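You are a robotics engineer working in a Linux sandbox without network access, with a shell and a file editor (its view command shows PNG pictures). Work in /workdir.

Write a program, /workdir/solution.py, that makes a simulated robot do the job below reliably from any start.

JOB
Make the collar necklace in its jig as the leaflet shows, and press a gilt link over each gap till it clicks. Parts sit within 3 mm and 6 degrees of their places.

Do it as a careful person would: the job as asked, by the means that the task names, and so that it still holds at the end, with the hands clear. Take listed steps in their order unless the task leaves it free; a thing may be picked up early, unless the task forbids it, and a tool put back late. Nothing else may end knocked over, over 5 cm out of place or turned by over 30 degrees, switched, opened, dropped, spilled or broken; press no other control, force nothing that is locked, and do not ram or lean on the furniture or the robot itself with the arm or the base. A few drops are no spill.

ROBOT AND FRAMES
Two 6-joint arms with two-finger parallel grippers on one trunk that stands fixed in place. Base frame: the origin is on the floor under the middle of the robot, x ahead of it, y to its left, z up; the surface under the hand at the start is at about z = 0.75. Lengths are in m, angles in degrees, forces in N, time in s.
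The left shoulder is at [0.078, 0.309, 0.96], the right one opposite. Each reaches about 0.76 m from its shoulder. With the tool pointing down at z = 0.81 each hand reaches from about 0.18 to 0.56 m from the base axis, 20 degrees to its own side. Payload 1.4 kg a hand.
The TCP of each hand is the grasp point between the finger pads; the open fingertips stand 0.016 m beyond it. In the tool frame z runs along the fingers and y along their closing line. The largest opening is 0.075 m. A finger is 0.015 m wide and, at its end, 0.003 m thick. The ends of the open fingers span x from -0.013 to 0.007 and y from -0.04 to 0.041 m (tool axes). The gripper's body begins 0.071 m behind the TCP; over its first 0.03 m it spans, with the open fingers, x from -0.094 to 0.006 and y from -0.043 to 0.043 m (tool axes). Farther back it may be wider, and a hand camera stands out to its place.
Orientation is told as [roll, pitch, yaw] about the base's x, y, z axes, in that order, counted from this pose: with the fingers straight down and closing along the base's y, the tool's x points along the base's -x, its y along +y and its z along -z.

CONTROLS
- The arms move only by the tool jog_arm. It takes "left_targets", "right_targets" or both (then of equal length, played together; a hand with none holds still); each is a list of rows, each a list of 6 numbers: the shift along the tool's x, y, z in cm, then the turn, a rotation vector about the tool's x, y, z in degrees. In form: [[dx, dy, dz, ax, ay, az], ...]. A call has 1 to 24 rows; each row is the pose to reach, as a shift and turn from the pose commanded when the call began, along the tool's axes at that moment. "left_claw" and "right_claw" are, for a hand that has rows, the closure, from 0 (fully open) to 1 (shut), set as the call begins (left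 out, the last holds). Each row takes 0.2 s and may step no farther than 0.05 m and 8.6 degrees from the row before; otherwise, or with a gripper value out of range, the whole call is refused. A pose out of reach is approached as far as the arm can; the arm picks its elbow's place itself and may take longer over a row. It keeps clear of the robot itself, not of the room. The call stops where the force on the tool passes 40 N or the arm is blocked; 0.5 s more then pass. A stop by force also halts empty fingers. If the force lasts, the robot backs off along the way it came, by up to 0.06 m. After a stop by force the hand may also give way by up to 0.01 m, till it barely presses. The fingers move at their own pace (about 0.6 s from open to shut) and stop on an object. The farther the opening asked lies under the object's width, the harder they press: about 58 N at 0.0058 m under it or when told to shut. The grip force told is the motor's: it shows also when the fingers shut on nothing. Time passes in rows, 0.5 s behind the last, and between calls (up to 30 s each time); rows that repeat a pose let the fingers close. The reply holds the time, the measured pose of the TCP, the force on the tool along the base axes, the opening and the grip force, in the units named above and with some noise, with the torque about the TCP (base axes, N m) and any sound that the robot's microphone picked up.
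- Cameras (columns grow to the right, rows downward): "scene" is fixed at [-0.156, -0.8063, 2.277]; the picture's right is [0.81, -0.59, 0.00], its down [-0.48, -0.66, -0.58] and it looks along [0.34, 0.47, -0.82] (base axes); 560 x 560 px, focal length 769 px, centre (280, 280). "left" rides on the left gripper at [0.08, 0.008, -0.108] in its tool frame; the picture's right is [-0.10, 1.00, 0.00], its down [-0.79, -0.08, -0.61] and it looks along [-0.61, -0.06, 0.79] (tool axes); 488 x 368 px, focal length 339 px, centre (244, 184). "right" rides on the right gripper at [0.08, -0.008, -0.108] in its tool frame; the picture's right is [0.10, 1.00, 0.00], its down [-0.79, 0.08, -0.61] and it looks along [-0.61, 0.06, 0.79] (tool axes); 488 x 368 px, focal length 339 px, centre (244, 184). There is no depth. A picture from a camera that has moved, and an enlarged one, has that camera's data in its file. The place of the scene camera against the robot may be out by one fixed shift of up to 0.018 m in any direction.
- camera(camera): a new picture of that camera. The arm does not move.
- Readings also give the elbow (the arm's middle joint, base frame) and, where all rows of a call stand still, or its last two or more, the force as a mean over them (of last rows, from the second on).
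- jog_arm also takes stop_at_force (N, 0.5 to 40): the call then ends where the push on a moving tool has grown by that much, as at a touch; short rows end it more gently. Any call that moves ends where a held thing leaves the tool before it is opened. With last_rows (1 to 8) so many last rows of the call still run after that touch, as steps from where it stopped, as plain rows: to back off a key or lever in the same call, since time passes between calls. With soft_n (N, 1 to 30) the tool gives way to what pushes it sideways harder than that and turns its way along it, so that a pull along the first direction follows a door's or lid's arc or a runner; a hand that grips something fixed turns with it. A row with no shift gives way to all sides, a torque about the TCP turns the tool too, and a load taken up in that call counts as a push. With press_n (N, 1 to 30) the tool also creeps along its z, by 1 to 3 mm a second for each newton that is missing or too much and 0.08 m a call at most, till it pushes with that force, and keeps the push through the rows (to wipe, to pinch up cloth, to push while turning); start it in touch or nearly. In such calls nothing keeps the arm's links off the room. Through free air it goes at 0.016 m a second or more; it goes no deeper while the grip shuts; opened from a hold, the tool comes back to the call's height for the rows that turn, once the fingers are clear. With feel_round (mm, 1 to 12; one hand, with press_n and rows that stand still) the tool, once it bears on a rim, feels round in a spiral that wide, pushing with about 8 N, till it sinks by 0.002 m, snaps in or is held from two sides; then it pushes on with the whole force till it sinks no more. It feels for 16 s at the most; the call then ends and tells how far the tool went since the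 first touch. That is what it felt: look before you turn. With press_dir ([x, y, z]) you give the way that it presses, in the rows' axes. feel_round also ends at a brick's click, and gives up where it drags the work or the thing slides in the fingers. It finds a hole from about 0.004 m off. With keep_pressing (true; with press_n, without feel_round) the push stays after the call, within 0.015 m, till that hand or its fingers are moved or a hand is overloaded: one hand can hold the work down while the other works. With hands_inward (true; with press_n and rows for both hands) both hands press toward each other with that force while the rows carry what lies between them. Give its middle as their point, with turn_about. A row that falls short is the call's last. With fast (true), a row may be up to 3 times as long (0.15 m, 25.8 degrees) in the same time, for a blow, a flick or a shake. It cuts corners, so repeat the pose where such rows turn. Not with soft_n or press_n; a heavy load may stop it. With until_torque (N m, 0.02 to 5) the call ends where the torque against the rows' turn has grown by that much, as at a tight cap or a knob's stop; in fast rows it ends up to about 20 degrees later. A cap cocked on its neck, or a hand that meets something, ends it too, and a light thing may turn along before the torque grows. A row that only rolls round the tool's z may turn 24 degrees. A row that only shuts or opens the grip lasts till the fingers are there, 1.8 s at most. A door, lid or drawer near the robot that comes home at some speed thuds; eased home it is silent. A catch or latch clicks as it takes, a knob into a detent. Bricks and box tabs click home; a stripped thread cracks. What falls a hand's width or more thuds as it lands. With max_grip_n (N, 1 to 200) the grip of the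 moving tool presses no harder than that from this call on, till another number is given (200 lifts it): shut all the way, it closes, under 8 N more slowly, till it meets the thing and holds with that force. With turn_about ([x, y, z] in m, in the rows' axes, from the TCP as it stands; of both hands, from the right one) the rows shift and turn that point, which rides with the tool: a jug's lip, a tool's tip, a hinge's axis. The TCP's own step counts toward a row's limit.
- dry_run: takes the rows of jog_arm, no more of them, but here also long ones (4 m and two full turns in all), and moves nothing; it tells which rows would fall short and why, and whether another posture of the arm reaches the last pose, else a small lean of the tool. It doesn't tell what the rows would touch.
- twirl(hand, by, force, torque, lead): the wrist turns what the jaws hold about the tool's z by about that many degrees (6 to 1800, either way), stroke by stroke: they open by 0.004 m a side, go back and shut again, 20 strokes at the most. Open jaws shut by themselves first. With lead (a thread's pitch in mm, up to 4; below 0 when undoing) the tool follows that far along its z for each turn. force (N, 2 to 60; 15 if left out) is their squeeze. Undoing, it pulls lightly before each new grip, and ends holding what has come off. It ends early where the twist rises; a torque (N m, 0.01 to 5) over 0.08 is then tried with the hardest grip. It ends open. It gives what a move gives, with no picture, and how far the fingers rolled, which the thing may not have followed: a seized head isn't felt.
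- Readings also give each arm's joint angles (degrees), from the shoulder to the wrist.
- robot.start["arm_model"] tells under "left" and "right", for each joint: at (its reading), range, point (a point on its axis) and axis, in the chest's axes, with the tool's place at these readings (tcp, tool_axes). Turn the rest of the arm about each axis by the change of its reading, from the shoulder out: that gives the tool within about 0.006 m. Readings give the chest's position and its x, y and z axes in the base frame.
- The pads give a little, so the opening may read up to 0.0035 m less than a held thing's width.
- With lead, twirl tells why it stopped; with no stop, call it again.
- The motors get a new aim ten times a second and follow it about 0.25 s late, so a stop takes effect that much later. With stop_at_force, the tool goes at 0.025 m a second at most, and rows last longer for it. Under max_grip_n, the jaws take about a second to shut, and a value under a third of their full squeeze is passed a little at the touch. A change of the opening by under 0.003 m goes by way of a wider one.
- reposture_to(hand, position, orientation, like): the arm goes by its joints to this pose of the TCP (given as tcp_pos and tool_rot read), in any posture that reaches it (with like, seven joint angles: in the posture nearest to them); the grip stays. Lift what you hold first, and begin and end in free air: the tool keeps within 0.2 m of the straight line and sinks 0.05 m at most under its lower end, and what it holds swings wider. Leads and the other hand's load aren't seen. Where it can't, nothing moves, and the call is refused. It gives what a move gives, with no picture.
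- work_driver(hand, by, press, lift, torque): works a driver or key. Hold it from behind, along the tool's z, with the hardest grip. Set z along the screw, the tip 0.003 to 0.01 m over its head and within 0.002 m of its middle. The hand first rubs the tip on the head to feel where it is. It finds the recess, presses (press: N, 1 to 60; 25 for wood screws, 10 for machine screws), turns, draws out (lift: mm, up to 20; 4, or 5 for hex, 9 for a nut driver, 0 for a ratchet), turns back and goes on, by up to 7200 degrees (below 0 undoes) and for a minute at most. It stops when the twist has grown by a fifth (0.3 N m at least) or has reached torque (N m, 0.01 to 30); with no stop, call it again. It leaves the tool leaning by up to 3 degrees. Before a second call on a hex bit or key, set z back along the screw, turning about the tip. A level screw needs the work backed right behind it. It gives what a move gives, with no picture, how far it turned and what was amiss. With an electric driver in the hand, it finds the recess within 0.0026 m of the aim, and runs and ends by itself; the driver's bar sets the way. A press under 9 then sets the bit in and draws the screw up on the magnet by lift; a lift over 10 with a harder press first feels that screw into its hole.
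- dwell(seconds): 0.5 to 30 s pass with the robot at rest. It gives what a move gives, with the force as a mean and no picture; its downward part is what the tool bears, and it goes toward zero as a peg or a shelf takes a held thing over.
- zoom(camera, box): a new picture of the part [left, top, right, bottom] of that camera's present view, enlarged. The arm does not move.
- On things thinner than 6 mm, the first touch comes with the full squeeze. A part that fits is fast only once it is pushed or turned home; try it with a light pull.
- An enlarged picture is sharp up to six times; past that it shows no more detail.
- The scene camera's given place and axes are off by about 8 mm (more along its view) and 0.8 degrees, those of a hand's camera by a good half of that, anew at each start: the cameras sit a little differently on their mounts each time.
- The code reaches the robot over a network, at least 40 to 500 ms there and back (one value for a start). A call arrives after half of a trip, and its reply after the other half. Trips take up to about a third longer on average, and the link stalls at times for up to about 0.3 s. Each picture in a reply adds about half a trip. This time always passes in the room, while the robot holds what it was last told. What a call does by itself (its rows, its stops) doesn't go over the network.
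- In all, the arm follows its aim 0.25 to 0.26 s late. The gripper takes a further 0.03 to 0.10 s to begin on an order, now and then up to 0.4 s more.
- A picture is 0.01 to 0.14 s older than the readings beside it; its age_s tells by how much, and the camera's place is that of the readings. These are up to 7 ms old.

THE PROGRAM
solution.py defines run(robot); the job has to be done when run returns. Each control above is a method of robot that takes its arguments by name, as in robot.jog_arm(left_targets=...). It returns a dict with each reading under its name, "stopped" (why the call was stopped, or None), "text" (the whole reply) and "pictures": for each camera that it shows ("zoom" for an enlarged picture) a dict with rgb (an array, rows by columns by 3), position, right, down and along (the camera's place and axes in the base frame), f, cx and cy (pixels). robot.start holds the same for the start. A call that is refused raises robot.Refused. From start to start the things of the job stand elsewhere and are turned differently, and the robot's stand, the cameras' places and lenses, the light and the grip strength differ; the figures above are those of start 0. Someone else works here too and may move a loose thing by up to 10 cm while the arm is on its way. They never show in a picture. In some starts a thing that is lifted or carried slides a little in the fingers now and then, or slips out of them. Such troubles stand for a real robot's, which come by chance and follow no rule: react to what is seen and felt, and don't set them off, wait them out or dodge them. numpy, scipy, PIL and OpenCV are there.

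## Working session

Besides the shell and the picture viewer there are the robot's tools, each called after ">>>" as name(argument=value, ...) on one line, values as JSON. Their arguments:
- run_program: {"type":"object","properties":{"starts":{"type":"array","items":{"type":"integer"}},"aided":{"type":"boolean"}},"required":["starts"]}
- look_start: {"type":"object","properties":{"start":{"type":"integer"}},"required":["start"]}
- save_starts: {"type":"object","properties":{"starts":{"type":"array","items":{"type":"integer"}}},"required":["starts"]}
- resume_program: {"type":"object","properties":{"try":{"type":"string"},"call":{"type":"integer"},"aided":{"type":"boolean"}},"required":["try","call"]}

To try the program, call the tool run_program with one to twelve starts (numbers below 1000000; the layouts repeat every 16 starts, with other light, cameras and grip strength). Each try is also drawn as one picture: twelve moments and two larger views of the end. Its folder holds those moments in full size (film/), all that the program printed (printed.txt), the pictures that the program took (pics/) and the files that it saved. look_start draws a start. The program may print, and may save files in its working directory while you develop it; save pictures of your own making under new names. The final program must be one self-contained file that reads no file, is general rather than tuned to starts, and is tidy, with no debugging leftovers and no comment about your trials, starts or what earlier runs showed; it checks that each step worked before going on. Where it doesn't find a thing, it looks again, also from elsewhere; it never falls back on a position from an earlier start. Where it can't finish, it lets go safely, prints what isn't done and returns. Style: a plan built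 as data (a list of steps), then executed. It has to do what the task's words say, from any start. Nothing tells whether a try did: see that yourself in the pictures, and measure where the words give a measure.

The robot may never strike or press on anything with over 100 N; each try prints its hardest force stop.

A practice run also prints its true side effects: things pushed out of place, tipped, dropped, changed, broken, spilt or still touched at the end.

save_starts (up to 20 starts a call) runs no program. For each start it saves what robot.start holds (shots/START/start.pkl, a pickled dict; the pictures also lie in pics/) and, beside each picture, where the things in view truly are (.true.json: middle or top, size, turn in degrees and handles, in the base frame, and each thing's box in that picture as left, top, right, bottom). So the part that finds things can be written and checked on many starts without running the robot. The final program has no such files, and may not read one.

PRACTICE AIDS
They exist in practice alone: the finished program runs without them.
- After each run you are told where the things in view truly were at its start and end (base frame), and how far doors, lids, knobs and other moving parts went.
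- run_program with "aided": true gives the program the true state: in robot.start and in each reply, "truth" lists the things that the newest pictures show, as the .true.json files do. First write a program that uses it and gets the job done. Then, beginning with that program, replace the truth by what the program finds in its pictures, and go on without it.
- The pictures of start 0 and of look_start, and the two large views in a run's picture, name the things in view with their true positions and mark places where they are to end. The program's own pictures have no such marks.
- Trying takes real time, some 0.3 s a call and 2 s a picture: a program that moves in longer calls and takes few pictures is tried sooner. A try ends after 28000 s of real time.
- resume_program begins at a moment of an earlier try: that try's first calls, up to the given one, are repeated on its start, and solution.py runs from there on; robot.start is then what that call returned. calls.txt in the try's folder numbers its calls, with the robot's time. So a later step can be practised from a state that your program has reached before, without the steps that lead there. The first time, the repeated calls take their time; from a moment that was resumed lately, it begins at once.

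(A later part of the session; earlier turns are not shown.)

```bash
cd /workdir; cat src/a_geom.py src/b_vision.py
```

```text
"""Makes the collar necklace in its jig: nine plaques into their pockets, nine links over the gaps.

All work is planned in the work frame: the base frame's height, but with its origin under the jig's
middle and the big pocket toward -x. Each arm learns where it stands in that frame from pictures of
the jig. Poses are 4 x 4 matrices, lengths are metres and angles are radians.
"""
import contextlib
import copy
import itertools
from collections import Counter, namedtuple

import cv2
import numpy as np
from numpy.linalg import inv, norm
from scipy.optimize import least_squares
from scipy.spatial.transform import Rotation

MM, DEG = 0.001, np.pi / 180
X, Y, Z = 0, 1, 2
UP = np.array([0.0, 0.0, 1.0])

# ---------------------------------------------------------------------------------------- the plan

Step = namedtuple('Step', 'action kind bearing', defaults=(None, None))

# The leaflet's order. Bearings are degrees round the jig's middle; the big pocket is at 180.
PLAN = [
    Step('calibrate'),
    Step('survey'),
    Step('lay', 'white', 180),
    Step('lay', 'red', 140), Step('lay', 'red', -140),
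    Step('lay', 'green', 100), Step('lay', 'green', -100),
    Step('lay', 'blue', 60), Step('lay', 'blue', -60),
    Step('lay', 'yellow', 20), Step('lay', 'yellow', -20),
    Step('inspect'),
    Step('survey'),
    *(Step('join', 'link', gap) for gap in (160, 120, 80, 40, 0, -40, -80, -120, -160)),
    Step('secure'),
    Step('withdraw'),
]


class Setback(Exception):
    """An action did not turn out as meant; the step may be tried again."""


# ---------------------------------------------------------------------------------------- geometry

def turn(axis, angle):
    """Pose, or array of poses, turned about a coordinate axis."""
    angle = np.asarray(angle, float)
    pose = np.zeros(angle.shape + (4, 4)) + np.eye(4)
    i, j = (axis + 1) % 3, (axis + 2) % 3
    pose[..., i, i] = pose[..., j, j] = np.cos(angle)
    pose[..., j, i], pose[..., i, j] = np.sin(angle), -np.sin(angle)
    return pose


def shift(x=0.0, y=0.0, z=0.0):
    """Pose, or array of poses, shifted along the coordinate axes."""
    offset = np.stack(np.broadcast_arrays(x, y, z), -1)
    pose = np.zeros(offset.shape[:-1] + (4, 4)) + np.eye(4)
    pose[..., :3, 3] = offset
    return pose


def carried(pose, points):
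    """Points given in a pose's own frame, in the outer frame."""
    return points @ pose[..., :3, :3].swapaxes(-1, -2) + pose[..., None, :3, 3]


def nudged(pose, motion):
    """The pose shifted by motion[:3] and turned about its own origin by the vector motion[3:]."""
    result = shift(*(pose[:3, 3] + motion[:3]))
    result[:3, :3] = Rotation.from_rotvec(motion[3:6]).as_matrix() @ pose[:3, :3]
    return result


def yawed(pose, angle):
    """The pose turned about the vertical through its own origin."""
    return nudged(pose, np.r_[0, 0, 0, angle * UP])


def motion_between(start, end):
    """The motion, or array of motions, with which nudged() takes start to end."""
    spin = Rotation.from_matrix(end[..., :3, :3] @ start[..., :3, :3].swapaxes(-1, -2)).as_rotvec()
    return np.concatenate([end[..., :3, 3] - start[..., :3, 3], spin], -1)


def unit(vectors):
    return vectors / np.maximum(norm(vectors, axis=-1, keepdims=True), 1e-12)


def ramp(value, zero, one):
    return np.clip((value - zero) / (one - zero), 0, 1)


def grid(*axes):
    """Every combination of the given values, as one flat array for each axis."""
    return [a.ravel() for a in np.meshgrid(*axes, indexing='ij')]


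def spread(along_mm, about_deg):
    """Standard deviations of a pose, from millimetres and degrees."""
    return np.r_[np.full(3, MM) * along_mm, np.full(3, DEG) * about_deg]


def mirrored(half_mm):
    half = np.array(half_mm) * MM
    return np.r_[half, half[::-1] * [-1, 1]]


def rectangle(x0, x1, y0, y1):
    return np.array([[x0, y0], [x1, y0], [x1, y1], [x0, y1]])


def circle(radius, count=12):
    angle = np.arange(count) * 2 * np.pi / count
    return radius * np.c_[np.cos(angle), np.sin(angle)]


def widened(outline, margin):
    """A convex, anticlockwise outline with all its edges moved outward."""
    normal = unit(np.roll(outline, -1, 0) - outline)[:, ::-1] * [1, -1]
    before = np.roll(normal, 1, 0)
    return outline + margin * (normal + before) / (1 + (normal * before).sum(1))[:, None]


def level(outline, z):
    return np.c_[outline, np.full(len(outline), z)]


def along_edges(corners, pitch):
    """Points spread over the edges of a closed polygon, and the edge's direction at each."""
    edges = np.roll(corners, -1, 0) - corners
    ends = np.cumsum(norm(edges, axis=1))
    run = np.arange(pitch / 2, ends[-1], pitch)
    index = np.searchsorted(ends, run)
    direction = unit(edges)[index]
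    return (corners + edges)[index] - direction * (ends[index] - run)[:, None], direction


# ----------------------------------------------------------------------------------------- the kit

TABLE_Z, BOARD_Z, RAIL_Z, JIG_Z = 0.750, 0.758, 0.768, 0.770
JIG_RADIUS, RING_RADIUS = 0.126, 0.0617
RIM_HEIGHT = 3 * MM
RIM_SLOPE = np.array([(0.38, 0), (0.38, 1.6), (1.4, 2.6)]) * MM  # a rim's inner side: out from the plaque, and up
RIM_BACK = np.array([(3.35, 0), (3.35, 1.6), (3.35, 2.6)]) * MM
PLAQUE_HEIGHT = 10.8 * MM
HOLE_ACROSS, HOLE_OUT = 16.25 * MM, 13.2 * MM
LINK_SIZE, PEG_LENGTH, PEG_SPAN = np.array([28.8, 12, 9]) * MM, 8 * MM, 21.2 * MM
SLOT_XS, SLOT_YS = (-0.03, 0.03, 0.09), (-0.325, -0.155)
SMALL_OUTLINE = mirrored([(18.8, 0), (29.7, 30), (25.8, 33.95)])
BIG_OUTLINE = mirrored([(18.8, 0), (29.7, 30), (26.85, 46.85), (13.8, 56.85)])

# solids: convex point sets; top: corners of the sharp-edged top face, if there is one.
Shape = namedtuple('Shape', 'solids top size')


def plaque_shape(outline):
    """A plaque about its middle: y points away from the jig's middle, z out of the painted face."""
    size = np.r_[np.ptp(outline, axis=0), PLAQUE_HEIGHT]
    top = level(outline - [0, size[Y] / 2], PLAQUE_HEIGHT / 2)
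    return Shape([np.r_[top, top * [1, 1, -1]]], top, size)


def link_shape():
    """A link about the middle of its bar: x runs along the bar, the pegs point to -z."""
    rounding = np.array([2.8, 2.7, 1.9]) * MM
    ways = unit(np.array(grid(*[(-1, -0.5, -0.01, 0.01, 0.5, 1)] * 3)).T)
    bar = np.sign(ways) * (LINK_SIZE / 2 - rounding) + ways * rounding
    peg = np.vstack([level(circle(radius * MM), -LINK_SIZE[Z] / 2 - part * PEG_LENGTH)
                     for radius, part in ((1.6, 0), (1.9, 0.6), (0.7, 0.975))])
    return Shape([bar, peg + [PEG_SPAN / 2, 0, 0], peg - [PEG_SPAN / 2, 0, 0]], None, LINK_SIZE)


PAINTS = ('red', 'green', 'blue', 'yellow')
SHAPES = dict.fromkeys(PAINTS, plaque_shape(SMALL_OUTLINE))
SHAPES.update(white=plaque_shape(BIG_OUTLINE), link=link_shape())
POCKETS = {step.bearing: step.kind for step in PLAN if step.action == 'lay'}


def seat_of(kind, bearing):
    """Where a part belongs."""
    if kind == 'link':
        radius = (RING_RADIUS + HOLE_OUT) * np.cos(20 * DEG) + HOLE_ACROSS * np.sin(20 * DEG)
        height = PLAQUE_HEIGHT + LINK_SIZE[Z] / 2
    else:
        radius, height = RING_RADIUS + SHAPES[kind].size[Y] / 2, PLAQUE_HEIGHT / 2
    return turn(Z, (bearing - 90) * DEG) @ shift(0, radius, JIG_Z + height)


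def toe_in(kind):
    """How a part is held in its seat: a plaque leans on its inner edge, so that the pocket's taper guides it."""
    toe = shift(0, -SHAPES[kind].size[Y] / 2, -PLAQUE_HEIGHT / 2)
    return np.eye(4) if kind == 'link' else toe @ turn(X, 6 * DEG) @ inv(toe)


def pocket_outline(bearing):
    kind = POCKETS[bearing]
    return carried(seat_of(kind, bearing), SHAPES[kind].top)[:, :2]


def rim_sections():
    """Cross sections of the pockets' rims over the jig's floor, and the rim's direction at each."""
    sections, directions = [], []
    for bearing in POCKETS:
        outline = level(pocket_outline(bearing), 0)
        for index, (a, b) in enumerate(zip(outline, np.roll(outline, -1, 0))):
            if index == len(outline) - 2 or norm(b - a) < 0.01:
                continue
            out = np.cross(unit(b - a), [0, 0, 1])
            back = RIM_BACK if index else RIM_SLOPE * [-1, 1] - [2 * a @ out, 0]  # neighbours' rims lie back to back
            for part in np.linspace(0.15, 0.85, int(norm(b - a) / 0.005)):
                sections.append([a + (b - a) * part + out * across + [0, 0, up] for across, up in np.r_[RIM_SLOPE, back]])
                directions.append(unit(b - a))
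    return np.array(sections), np.array(directions)


RIMS, RIM_DIRECTIONS = rim_sections()
JIG = shift(z=JIG_Z)


# --------------------------------------------------------------------------------------- the robot

UPPER_ARM, FOREARM, FOREARM_BEND, WRIST_LINK, SHOULDER_OUT = 0.264, 0.25224, 13.76 * DEG, 0.07395, 0.02
TIP_FROM_TCP = shift(z=0.016)  # poses of the hand are those of the point between the fingers' ends
TIP_FROM_WRIST = shift(0.044, 0, 0.1823)
JOINT_LOW = np.array([-135, -60, 27, -82, -80, -114]) * DEG
JOINT_HIGH = np.array([135, 112, 165, 82, 80, 114]) * DEG
INWARD_SWING = 64 * DEG  # how far the robot lets an arm cross in front of its trunk
BEAM_MIDDLE, BEAM_SIZE = np.array([0, 0, 0.823]), np.array([0.296, 0.86, 0.045])  # it carries the shoulders
WIDEST = 0.075

# Sections of a finger in mm: height over its end, back edge, front edge, thickness.
FINGER = np.array([(0, -5.5, 6, 2.2), (25, -30.5, 6, 7.2), (48, -55, 6, 15.5), (65, -96, 6, 22),
                   (87, -96, 6, 24)]) * MM


def arm_frames(joints):
    """Poses of upper arm, forearm, both wrist links, hand and tip, from the arm's own base."""
    q = np.moveaxis(joints, -1, 0)
    upper = turn(Z, q[0]) @ shift(SHOULDER_OUT) @ turn(Y, q[1])
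    fore = upper @ shift(z=UPPER_ARM) @ turn(Y, q[2])
    pitch = fore @ shift(-FOREARM * np.sin(FOREARM_BEND), 0, FOREARM * np.cos(FOREARM_BEND)) @ turn(Y, q[3])
    wrist = pitch @ shift(z=WRIST_LINK) @ turn(X, q[4])
    hand = wrist @ turn(Z, q[5])
    return upper, fore, pitch, wrist, hand, hand @ TIP_FROM_WRIST


def arm_joints(tip, least_elbow=FOREARM_BEND):
    """The joint angles for poses of the tip; beyond the arm's reach, those that stretch it toward them."""
    x, y, z = np.moveaxis((tip @ inv(TIP_FROM_WRIST))[..., :3, 3], -1, 0)
    swing = np.arctan2(y, x)
    local = turn(Z, -swing) @ tip
    pitch = np.arctan2(local[..., 0, 2], local[..., 2, 2]) % (2 * np.pi)
    side = -np.arcsin(local[..., 1, 2].clip(-1, 1))
    rest = turn(X, -side) @ turn(Y, -pitch) @ local
    out, up = np.hypot(x, y) - SHOULDER_OUT - WRIST_LINK * np.sin(pitch), z - WRIST_LINK * np.cos(pitch)
    cosine = ((out ** 2 + up ** 2 - UPPER_ARM ** 2 - FOREARM ** 2) / (2 * UPPER_ARM * FOREARM)).clip(-1, 1)
    bend = np.maximum(np.arccos(cosine), least_elbow - FOREARM_BEND)
    lift = np.arctan2(out, up) - np.arctan2(FOREARM * np.sin(bend), UPPER_ARM + FOREARM * np.cos(bend))
    elbow = bend + FOREARM_BEND
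    roll = np.arctan2(rest[..., 1, 0], rest[..., 0, 0])
    return np.stack([swing, lift, elbow, pitch - lift - elbow, side, roll], -1)


def gravity_torques(joints):
    """Roughly what the arm's own weight puts on each joint but the first, in N m."""
    frames = arm_frames(joints)[:5]
    masses = ((1.47, (0, 0, 0.13)), (1.0, (-0.03, 0, 0.12)), (0.47, (0, 0, 0.06)), (0.4, (0, 0, 0)),
              (0.9, (0.009, 0, 0.071)))
    centres = [(mass, (frame @ shift(*centre))[..., :3, 3]) for frame, (mass, centre) in zip(frames, masses)]
    torques = []
    for index, (frame, axis) in enumerate(zip(frames, (Y, Y, Y, X, Z))):
        moment = sum(mass * (centre - frame[..., :3, 3]) for mass, centre in centres[index:])
        torques.append((np.cross(moment, [0, 0, -9.81]) * frame[..., :3, axis]).sum(-1))
    return np.stack(torques, -1)


def finger_solids(opening, pieces=len(FINGER) - 1):
    """Convex pieces of both fingers, from their ends up."""
    return [np.array([(x, side * (opening / 2 + 0.2 * MM + y), -up) for up, back, front, thick in FINGER[i:i + 2]
                      for x in (back, front) for y in (0, thick)])
            for side in (-1, 1) for i in range(pieces)]


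# ------------------------------------------------------------------------------------------ seeing

class Shot:
    """A hand camera's picture; pose has x to the picture's right, y down it and z along the view."""

    def __init__(self, picture, posture, tip, mount, opening, balance):
        self.rgb = cv2.GaussianBlur(np.float32(picture['rgb'] * balance), (0, 0), 0.6)
        self.focal, self.centre = picture['f'], np.array([picture['cx'], picture['cy']]) - 0.5
        self.posture, self.tip, self.pose, self.opening = posture, tip, tip @ mount, opening
        self.free = np.ones(self.rgb.shape[:2], np.float32)
        palm = np.array(grid((-0.02, 0.008), (-0.06, 0.06), (-0.085, -0.1))).T
        self.blank(*(carried(tip, solid) for solid in finger_solids(opening) + [palm]))

    def blank(self, *solids):
        """Marks what convex solids cover as not to be looked at."""
        for solid in solids:
            corners = cv2.convexHull(self.project(solid).clip(-1e4, 1e4).round().astype(np.int32))
            cv2.fillConvexPoly(self.free, corners, 0)
            cv2.polylines(self.free, [corners], True, 0, int(self.focal / 110) + 1)

    def seen_from(self, frame):
        """The same picture, with the camera's pose told in another frame."""
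        shot = copy.copy(self)
        shot.pose = inv(frame) @ self.pose
        return shot

    @property
    def eye(self):
        return self.pose[:3, 3]

    def project(self, points):
        seen = (points - self.eye) @ self.pose[:3, :3]
        return seen[..., :2] / np.maximum(seen[..., 2:], MM) * self.focal + self.centre

    def ground(self, pixels, height):
        """Where the rays through pixels meet a level plane."""
        rays = (pixels - self.centre) / self.focal @ self.pose[:3, :2].T + self.pose[:3, 2]
        return self.eye + rays * (height - self.eye[Z]) / np.minimum(rays[..., 2:], -0.01)

    def scale(self, point):
        """Pixels a metre, at a point's distance."""
        return self.focal / max((point - self.eye) @ self.pose[:3, 2], 0.05)

    def across(self, points, directions):
        """Unit vectors in the picture at right angles to edges through the points."""
        return unit(self.project(points + MM * directions) - self.project(points))[:, ::-1] * [1, -1]

    def sight_planes(self, pixels, normals):
        """Normals of the planes through the camera and through lines in the picture."""
        lean = (normals * (self.centre - pixels)).sum(1) / self.focal
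        return unit(np.c_[normals, lean]) @ self.pose[:3, :3].T


def sample(image, pixels):
    pixels = np.float32(pixels)
    return cv2.remap(image, pixels[..., 0], pixels[..., 1], cv2.INTER_LINEAR)


def warmth(rgb):
    """High on the jig's pale wood and low on its rims, with or without a sheen."""
    return (rgb[..., 1] - 0.88 * rgb[..., 2]).clip(0) + 8


def likeness(kind, rgb):
< truncated lines 353-375 >
...ikeness(), but gilt may gleam, white may lie in shadow and paint may be paled by a sheen."""
    if kind == 'link':
        gleam = ramp(rgb[..., 1], 150, 190) * ramp(rgb @ [-2, 3, -1], 12, 30) * ramp(rgb @ [1, -1, 0], -15, -3)
        return np.maximum(patch_likeness(kind, rgb), 0.5 * gleam)
    if kind == 'white':
        return np.sqrt(ramp(rgb.min(-1), 45, 220)) * ramp(np.ptp(rgb, axis=-1) / (rgb.max(-1) + 8), 0.26, 0.14)
    if kind not in PAINTS:
        return likeness(kind, rgb)
    sheen = (rgb.min(-1, keepdims=True) - 90).clip(0) * (0.5 if kind == 'yellow' else 1)
    paled = np.maximum(likeness(kind, rgb - sheen), likeness('white', rgb) * (1 - likeness('wood', rgb)))
    return np.maximum(likeness(kind, rgb), paled)


def peak(scores, offsets):
    """For each row of scores: the offset of its highest value, between samples, and that value."""
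    rows, best = np.arange(len(scores)), scores.argmax(1)
    inner = best.clip(1, len(offsets) - 2)
    before, top, after = (scores[rows, inner + k] for k in (-1, 0, 1))
    between = ((after - before) / np.maximum(4 * top - 2 * before - 2 * after, 1e-6)).clip(-0.5, 0.5)
    return offsets[inner] + between * (offsets[1] - offsets[0]), top * (best == inner)


# points: on the model, in its own frame; planes: where the picture shows them; support: 0 to 1.
Edges = namedtuple('Edges', 'points planes support')
NO_EDGES = Edges(np.zeros((0, 3)), np.zeros((0, 3)), np.zeros(0))


class Fit(namedtuple('Fit', 'pose matched in_sight stiffness')):
    """A pose, with how many of the model's edge points the pictures bear out, of so many in sight."""

    @property
    def share(self):
        return self.matched / max(self.in_sight, 25)


def rim_edges(shot, pose, reach, hidden=None):
    """Finds the dark bands of the jig's rims within reach of where a pose of the jig puts them."""
    world = carried(pose, RIMS)
    pixels, normals = shot.project(world), shot.across(world[:, 0], RIM_DIRECTIONS @ pose[:3, :3].T)
    extent, rows = (pixels * normals[:, None]).sum(2), np.arange(len(RIMS))
    first, last = extent.argmin(1), extent.argmax(1)
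    scale = shot.scale(pose[:3, 3])
    span, side = max(reach * scale, 2), max(0.7 * MM * scale, 0.8)
    offsets, step = np.arange(-span, span + 0.1, 0.5), normals[:, None]
    falls, usable = [], 1
    for corner, out in ((first, -side * step), (last, side * step)):
        line = pixels[rows, corner][:, None] + offsets[:, None] * step
        beside, on = (warmth(sample(shot.rgb, line + way)) for way in (out, -out))
        falls.append((beside - on).clip(0) / beside.max(1, keepdims=True))
        usable = usable * likeness('wood', sample(shot.rgb, line + 2.5 * out)) * sample(shot.free, line)
    offset, strength = peak(2 * np.sqrt(falls[0] * falls[1]) * usable, offsets)
    middle = (pixels[rows, first] + pixels[rows, last]) / 2
    keep = sample(shot.free, middle[None])[0] > 0.99
    if hidden:
        keep &= ~hidden(world.mean(1), shot.eye)
    planes = shot.sight_planes(middle + offset[:, None] * normals, normals)
    return Edges((RIMS[rows, first] + RIMS[rows, last])[keep] / 2, planes[keep], ramp(strength, 0.1, 0.25)[keep])


def outline_probes(shot, shape, pose):
    """Points on a shape's outline and top edges, their outward ways in the picture, and which are creases."""
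    solids = [carried(pose, solid) for solid in shape.solids]
    loops = [solid[cv2.convexHull(np.float32(shot.project(solid)), returnPoints=False)[:, 0]] for solid in solids]
    borders = [np.float32(shot.project(loop)) for loop in loops]
    probes = []
    for loop in loops + ([] if shape.top is None else [carried(pose, shape.top)]):
        crease = len(probes) == len(loops)
        points, directions = along_edges(loop, 1.5 * MM)
        pixels, normals = shot.project(points), shot.across(points, directions)
        normals *= np.sign(((pixels - pixels.mean(0)) * normals).sum(1))[:, None]
        beyond = pixels + normals * 0.8 * MM * shot.scale(points[0])
        inside = np.array([any(cv2.pointPolygonTest(border, tuple(p), False) > 0 for border in borders)
                           for p in beyond])
        probes.append(np.c_[points, normals, inside][inside == crease])
    probes = np.vstack(probes)
    return probes[:, :3], probes[:, 3:5], probes[:, 5] > 0


def outline_edges(shot, pose, reach, kind, shape, hidden=None):
    """Finds the edges of a thing within reach of where a pose of it puts them."""
    points, normals, crease = outline_probes(shot, shape, pose)
    pixels, scale = shot.project(points), shot.scale(pose[:3, 3])
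    keep = sample(shot.free, pixels[None])[0] > 0.99
    if hidden:
        keep &= ~hidden(points, shot.eye)
    if not keep.any():
        return NO_EDGES
    points, pixels, normals, crease = points[keep], pixels[keep], normals[keep], crease[keep]
    span, side = max(reach * scale, 1.5), max(0.7 * MM * scale, 1.5)
    offsets, out = np.arange(-span, span + 0.1, 0.5), normals[:, None]
    line = pixels[:, None] + offsets[:, None] * out
    inner, outer = (sample(shot.rgb, line + way * out) for way in (-0.9, 0.9))
    within, without = (sum(surface_likeness(kind, sample(shot.rgb, line + way * k * side * out)) for k in (1, 2)) / 2
                       for way in (-1, 1))
    without = np.maximum(without, 0.8 * surface_likeness(kind, sample(shot.rgb, line + 4 * side * out)))
    contrast = norm(inner - outer, axis=2) / (norm(inner + outer, axis=2).mean(1, keepdims=True) / 2 + 30)
    brighter = (inner - outer).mean(2)
    lit = (brighter > 0) & (np.ptp(outer, axis=2) - np.ptp(inner, axis=2) < 0.2 * brighter)  # and not a white dot
    fitting = np.where(crease[:, None], within * lit, ramp(within - without, 0.05, 0.5))
    scores = contrast * fitting * (sample(shot.free, line + side * out) > 0.99)
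    offset, strength = peak(scores * (1 - 0.5 * (offsets / span) ** 2), offsets)
    offset += 0.08 * MM * scale  # a thing darkens toward its rim, which makes it look smaller
    planes = shot.sight_planes(pixels + offset[:, None] * normals, normals)
    return Edges(carried(inv(pose), points), planes, ramp(strength, 0.03, 0.1))


def refine(guess, doubt, shots, find_edges, reaches_mm):
    """Moves a pose until its model's edges lie on those in the shots; two shots may disagree a little."""
    pose, rift, sides = guess, np.zeros(3), np.arange(len(shots)) - (len(shots) - 1) / 2
    trust = np.r_[doubt, np.full(3, 0.4 * MM)] ** -2
    for reach in np.array(reaches_mm) * MM:
        found = [find_edges(shot, shift(*side * rift) @ pose, reach) for shot, side in zip(shots, sides)]
        points, planes, support = (np.concatenate(column) for column in zip(*found))
        wanted = np.concatenate([edges.planes @ shot.eye for edges, shot in zip(found, shots)])
        parting = planes * np.repeat(sides, [len(edges.points) for edges in found])[:, None]
        for _ in range(3):
            world = carried(pose, points)
            miss = wanted - (planes * world).sum(1) - parting @ rift
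            slopes = np.c_[planes, np.cross(world - pose[:3, 3], planes), parting]
            weight = support / (1 + (2 * miss / reach) ** 2) ** 2 / (0.3 * MM + reach / 4) ** 2
            stiffness = slopes.T @ (slopes * weight[:, None]) + np.diag(trust)
            pull = slopes.T @ (weight * miss) + np.r_[motion_between(pose, guess), -rift] * trust
            change = np.linalg.solve(stiffness, pull)
            pose, rift = nudged(pose, change), rift + change[6:]
    return Fit(pose, (support * ramp(abs(miss), reach, reach / 3)).sum(), len(points), stiffness[:6, :6])


NEAR, AROUND, FAR = (2.5, 2, 1.3, 1), (5, 4, 3, 2, 1.3, 1), (7, 5, 3, 2, 1.3, 1)  # how far edges are sought, in turn


def fit_part(kind, guess, doubt, shots, reaches_mm=AROUND, hidden=None):
    def find_edges(shot, pose, reach):
        return outline_edges(shot, pose, reach, kind, SHAPES[kind], hidden)
    return refine(guess, doubt, shots, find_edges, reaches_mm)


def search_jig(shot, near, radius, yaws):
    """Seeks the rims' pattern round a pose, allowing for a camera that is some degrees off."""
    cell, half = 3 * MM, 44
    size = int(0.012 * shot.scale(near[:3, 3])) | 1
    dark = cv2.morphologyEx(np.log(warmth(shot.rgb)), cv2.MORPH_BLACKHAT, np.ones((size, size), np.uint8))
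    wood = cv2.erode(cv2.blur(likeness('wood', shot.rgb), (5, 5)), np.ones((5, 5), np.uint8))
    dark = cv2.GaussianBlur(dark.clip(0, 0.5) * wood * shot.free, (0, 0), 2)
    patterns = []
    for yaw in yaws:
        pattern = np.zeros((2 * half + 1,) * 2, np.float32)
        spots = (carried(turn(Z, yaw), RIMS.mean(1)) / cell).round().astype(int) + half
        pattern[spots[:, X], spots[:, Y]] = 1
        patterns.append(cv2.GaussianBlur(pattern, (0, 0), 1) - cv2.GaussianBlur(pattern, (0, 0), 3))
    ticks = np.arange(-radius - half * cell, radius + half * cell, cell)
    plane = level(np.array(grid(ticks, ticks)).T, 0).reshape(len(ticks), len(ticks), 3)
    best, best_pose = -np.inf, near
    for rise, roll, pitch in itertools.product((-0.02, 0, 0.02), *[np.array([-6, -2, 2, 6]) * DEG] * 2):
        pose = near @ shift(z=rise) @ turn(X, roll) @ turn(Y, pitch)
        flat = sample(dark, shot.project(carried(pose, plane)))
        for yaw, pattern in zip(yaws, patterns):
            _, score, _, (column, row) = cv2.minMaxLoc(cv2.matchTemplate(flat, pattern, cv2.TM_CCORR))
            if score > best:
                best, best_pose = score, pose @ shift(ticks[row + half], ticks[column + half]) @ turn(Z, yaw)
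    return refine(best_pose, spread(30, 10), [shot], rim_edges, (10, 8, 6, 4, 2.5, 1.5, 1.2))


def lying(kind, roll=0, rise=0):
    """A part's pose on the plane z = 0, rolled about its length and raised at one end by so many degrees."""
    pose = turn(Y, rise * DEG) @ turn(X, roll * DEG)
    return shift(z=-carried(pose, np.vstack(SHAPES[kind].solids))[:, Z].min()) @ pose


def resting_ways(kind):
    """The ways a part can lie on a level surface: for each, its poses at all yaws."""
    if kind != 'link':
        return [turn(Z, np.arange(0, 360, 10) * DEG) @ lying(kind)]
    return [turn(Z, np.arange(0, 180, 12) * DEG) @ lying(kind, roll, rise)
            for roll, rise in ((0, 0), (90, 0), (-90, 0), (180, 0), (0, 90), (0, -90))]


def best_overlay(kind, poses, shots):
    """Of poses that differ in yaw only, the one whose outline covers the kind's colour best, shifted there."""
    shape, middle = SHAPES[kind], poses[0, :3, 3]
    moves = np.array(grid(np.arange(-18, 19, 1.5), np.arange(-18, 19, 1.5), np.arange(-9, 13, 3))).T * MM
    scores = np.zeros((len(poses), len(moves))) - abs(moves[:, Z]) / MM
    half = int(norm(shape.size) / 2 / MM) + 8
    for shot in shots:
        cell, centre = shot.scale(middle) * MM, shot.project(middle)
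        spots = ((shot.project(middle + moves) - centre) / cell).round().astype(int)
        reach = abs(spots).max()
        pixels = centre + cell * np.dstack(np.meshgrid(*[np.arange(-reach - half, reach + half + 1)] * 2))
        evidence = (patch_likeness(kind, sample(shot.rgb, pixels)) - 0.4) * sample(shot.free, pixels)
        for score, pose in zip(scores, poses):
            mask = np.zeros((2 * half + 1,) * 2, np.float32)
            for solid in [shape.top] if kind == 'white' else shape.solids:
                corners = (shot.project(carried(pose, solid)) - centre) / cell + half
                cv2.fillConvexPoly(mask, cv2.convexHull(corners.round().astype(np.int32)), 1)
            mask -= 0.3 * cv2.dilate(mask, np.ones((7, 7), np.uint8))
            match = cv2.matchTemplate(np.float32(evidence), mask, cv2.TM_CCORR)
            score += match[spots[:, 1] + reach, spots[:, 0] + reach]
    which, move = np.unravel_index(scores.argmax(), scores.shape)
    return shift(*moves[move]) @ poses[which]


def recognise(kind, spot, shots, relief):
    """The pose of a part that lies near a spot of a surface, whichever way up."""
    def fitted(guess, tilt):
        return fit_part(kind, guess, spread(8, (tilt, tilt, 10)), shots, hidden=relief.hides)

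    def merit(fit):
        points = carried(fit.pose, np.vstack(SHAPES[kind].solids))
        sunk = (relief.height(points[:, None] + level(circle(3 * MM, 6), 0)).min(1) - points[:, Z]).max()
        afloat = relief.gap(points, 3).min()
        upturned = fit.pose[Z, Z] < -0.5 and fit.pose[Z, 3] > RAIL_Z  # it looks much like one with its pegs in a slot
        doubt = 30 * ramp(sunk, 2 * MM, 7 * MM) + 10 * ramp(afloat, 3 * MM, 8 * MM) + 15 * upturned
        return fit.matched - 0.5 * fit.in_sight - doubt

    flat = [fitted(best_overlay(kind, shift(*spot) @ poses, shots), 0.05) for poses in resting_ways(kind)]
    leaning = [fitted(nudged(fit.pose, np.r_[0, 0, 0, lean, 0]), 10) for fit in flat for lean in circle(12 * DEG, 4)]
    flat, leaning = max(flat, key=merit), max(leaning, key=merit)
    uneven = np.ptp(relief.height(carried(leaning.pose, np.vstack(SHAPES[kind].solids)), 1)) > MM
    plainly = merit(leaning) > merit(flat) + (0.05 if uneven else 0.12) * flat.in_sight
    return leaning if plainly and abs(leaning.pose[Z, :3]).max() < np.cos((5 if uneven else 8) * DEG) else flat


def colour_share(kind, pose, shot, hidden):
    """How much of a part's middle shows its colour, give or take a little; None where it is out of sight."""
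    size = SHAPES[kind].size
    points = carried(pose, level(circle(0.38, 24) * size[:2], 0 if kind == 'link' else size[Z] / 2))
    pixels = shot.project(points + level(np.r_[[(0, 0)], circle(3 * MM, 6), circle(6 * MM)], 0)[:, None])
    seen = (sample(shot.free, pixels).min(0) > 0.99) & ~hidden(points, shot.eye)
    return surface_likeness(kind, sample(shot.rgb, pixels))[:, seen].mean(1).max() if seen.mean() > 0.7 else None


def likely_spots(kind, shots, relief, hints):
    """Places where the shots show a patch of a part's colour and size, the likeliest first."""
    cell = 2 * MM
    xs, ys = np.arange(-0.22, 0.26, cell), np.arange(-0.58, 0.58, cell)
    plane = level(np.array(grid(xs, ys)).T, RAIL_Z).reshape(len(xs), len(ys), 3)
    blur = np.sqrt(SHAPES[kind].size[:2].prod()) / cell / 3
    total, views = 0, 0
    for shot in shots:
        pixels = shot.project(plane).clip(-1e4, 1e4)
        patches = sample(np.float32(patch_likeness(kind, shot.rgb) * shot.free), pixels)
        total += (cv2.GaussianBlur(patches, (0, 0), blur) - 1.2 * cv2.GaussianBlur(patches, (0, 0), 2.5 * blur)).clip(0)
        views += sample(shot.free, pixels)
    scores = np.float32(total / np.maximum(cv2.GaussianBlur(views, (0, 0), blur), 1))
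    peaks = (scores == cv2.dilate(scores, np.ones((11, 11), np.uint8))) & (scores > 0.08)
    peaks &= (relief.height(plane) < 0.79) & (plane[..., X] > xs[1])
    for hint in hints:
        scores += 0.2 * ramp(norm(plane[..., :2] - hint, axis=2), 0.1, 0.02)
    note('spots', kind, sorted(np.c_[scores[peaks] * 100, plane[peaks][:, :2] / MM].astype(int).tolist())[::-1][:12])
    return plane[peaks][np.argsort(-scores[peaks])]
```

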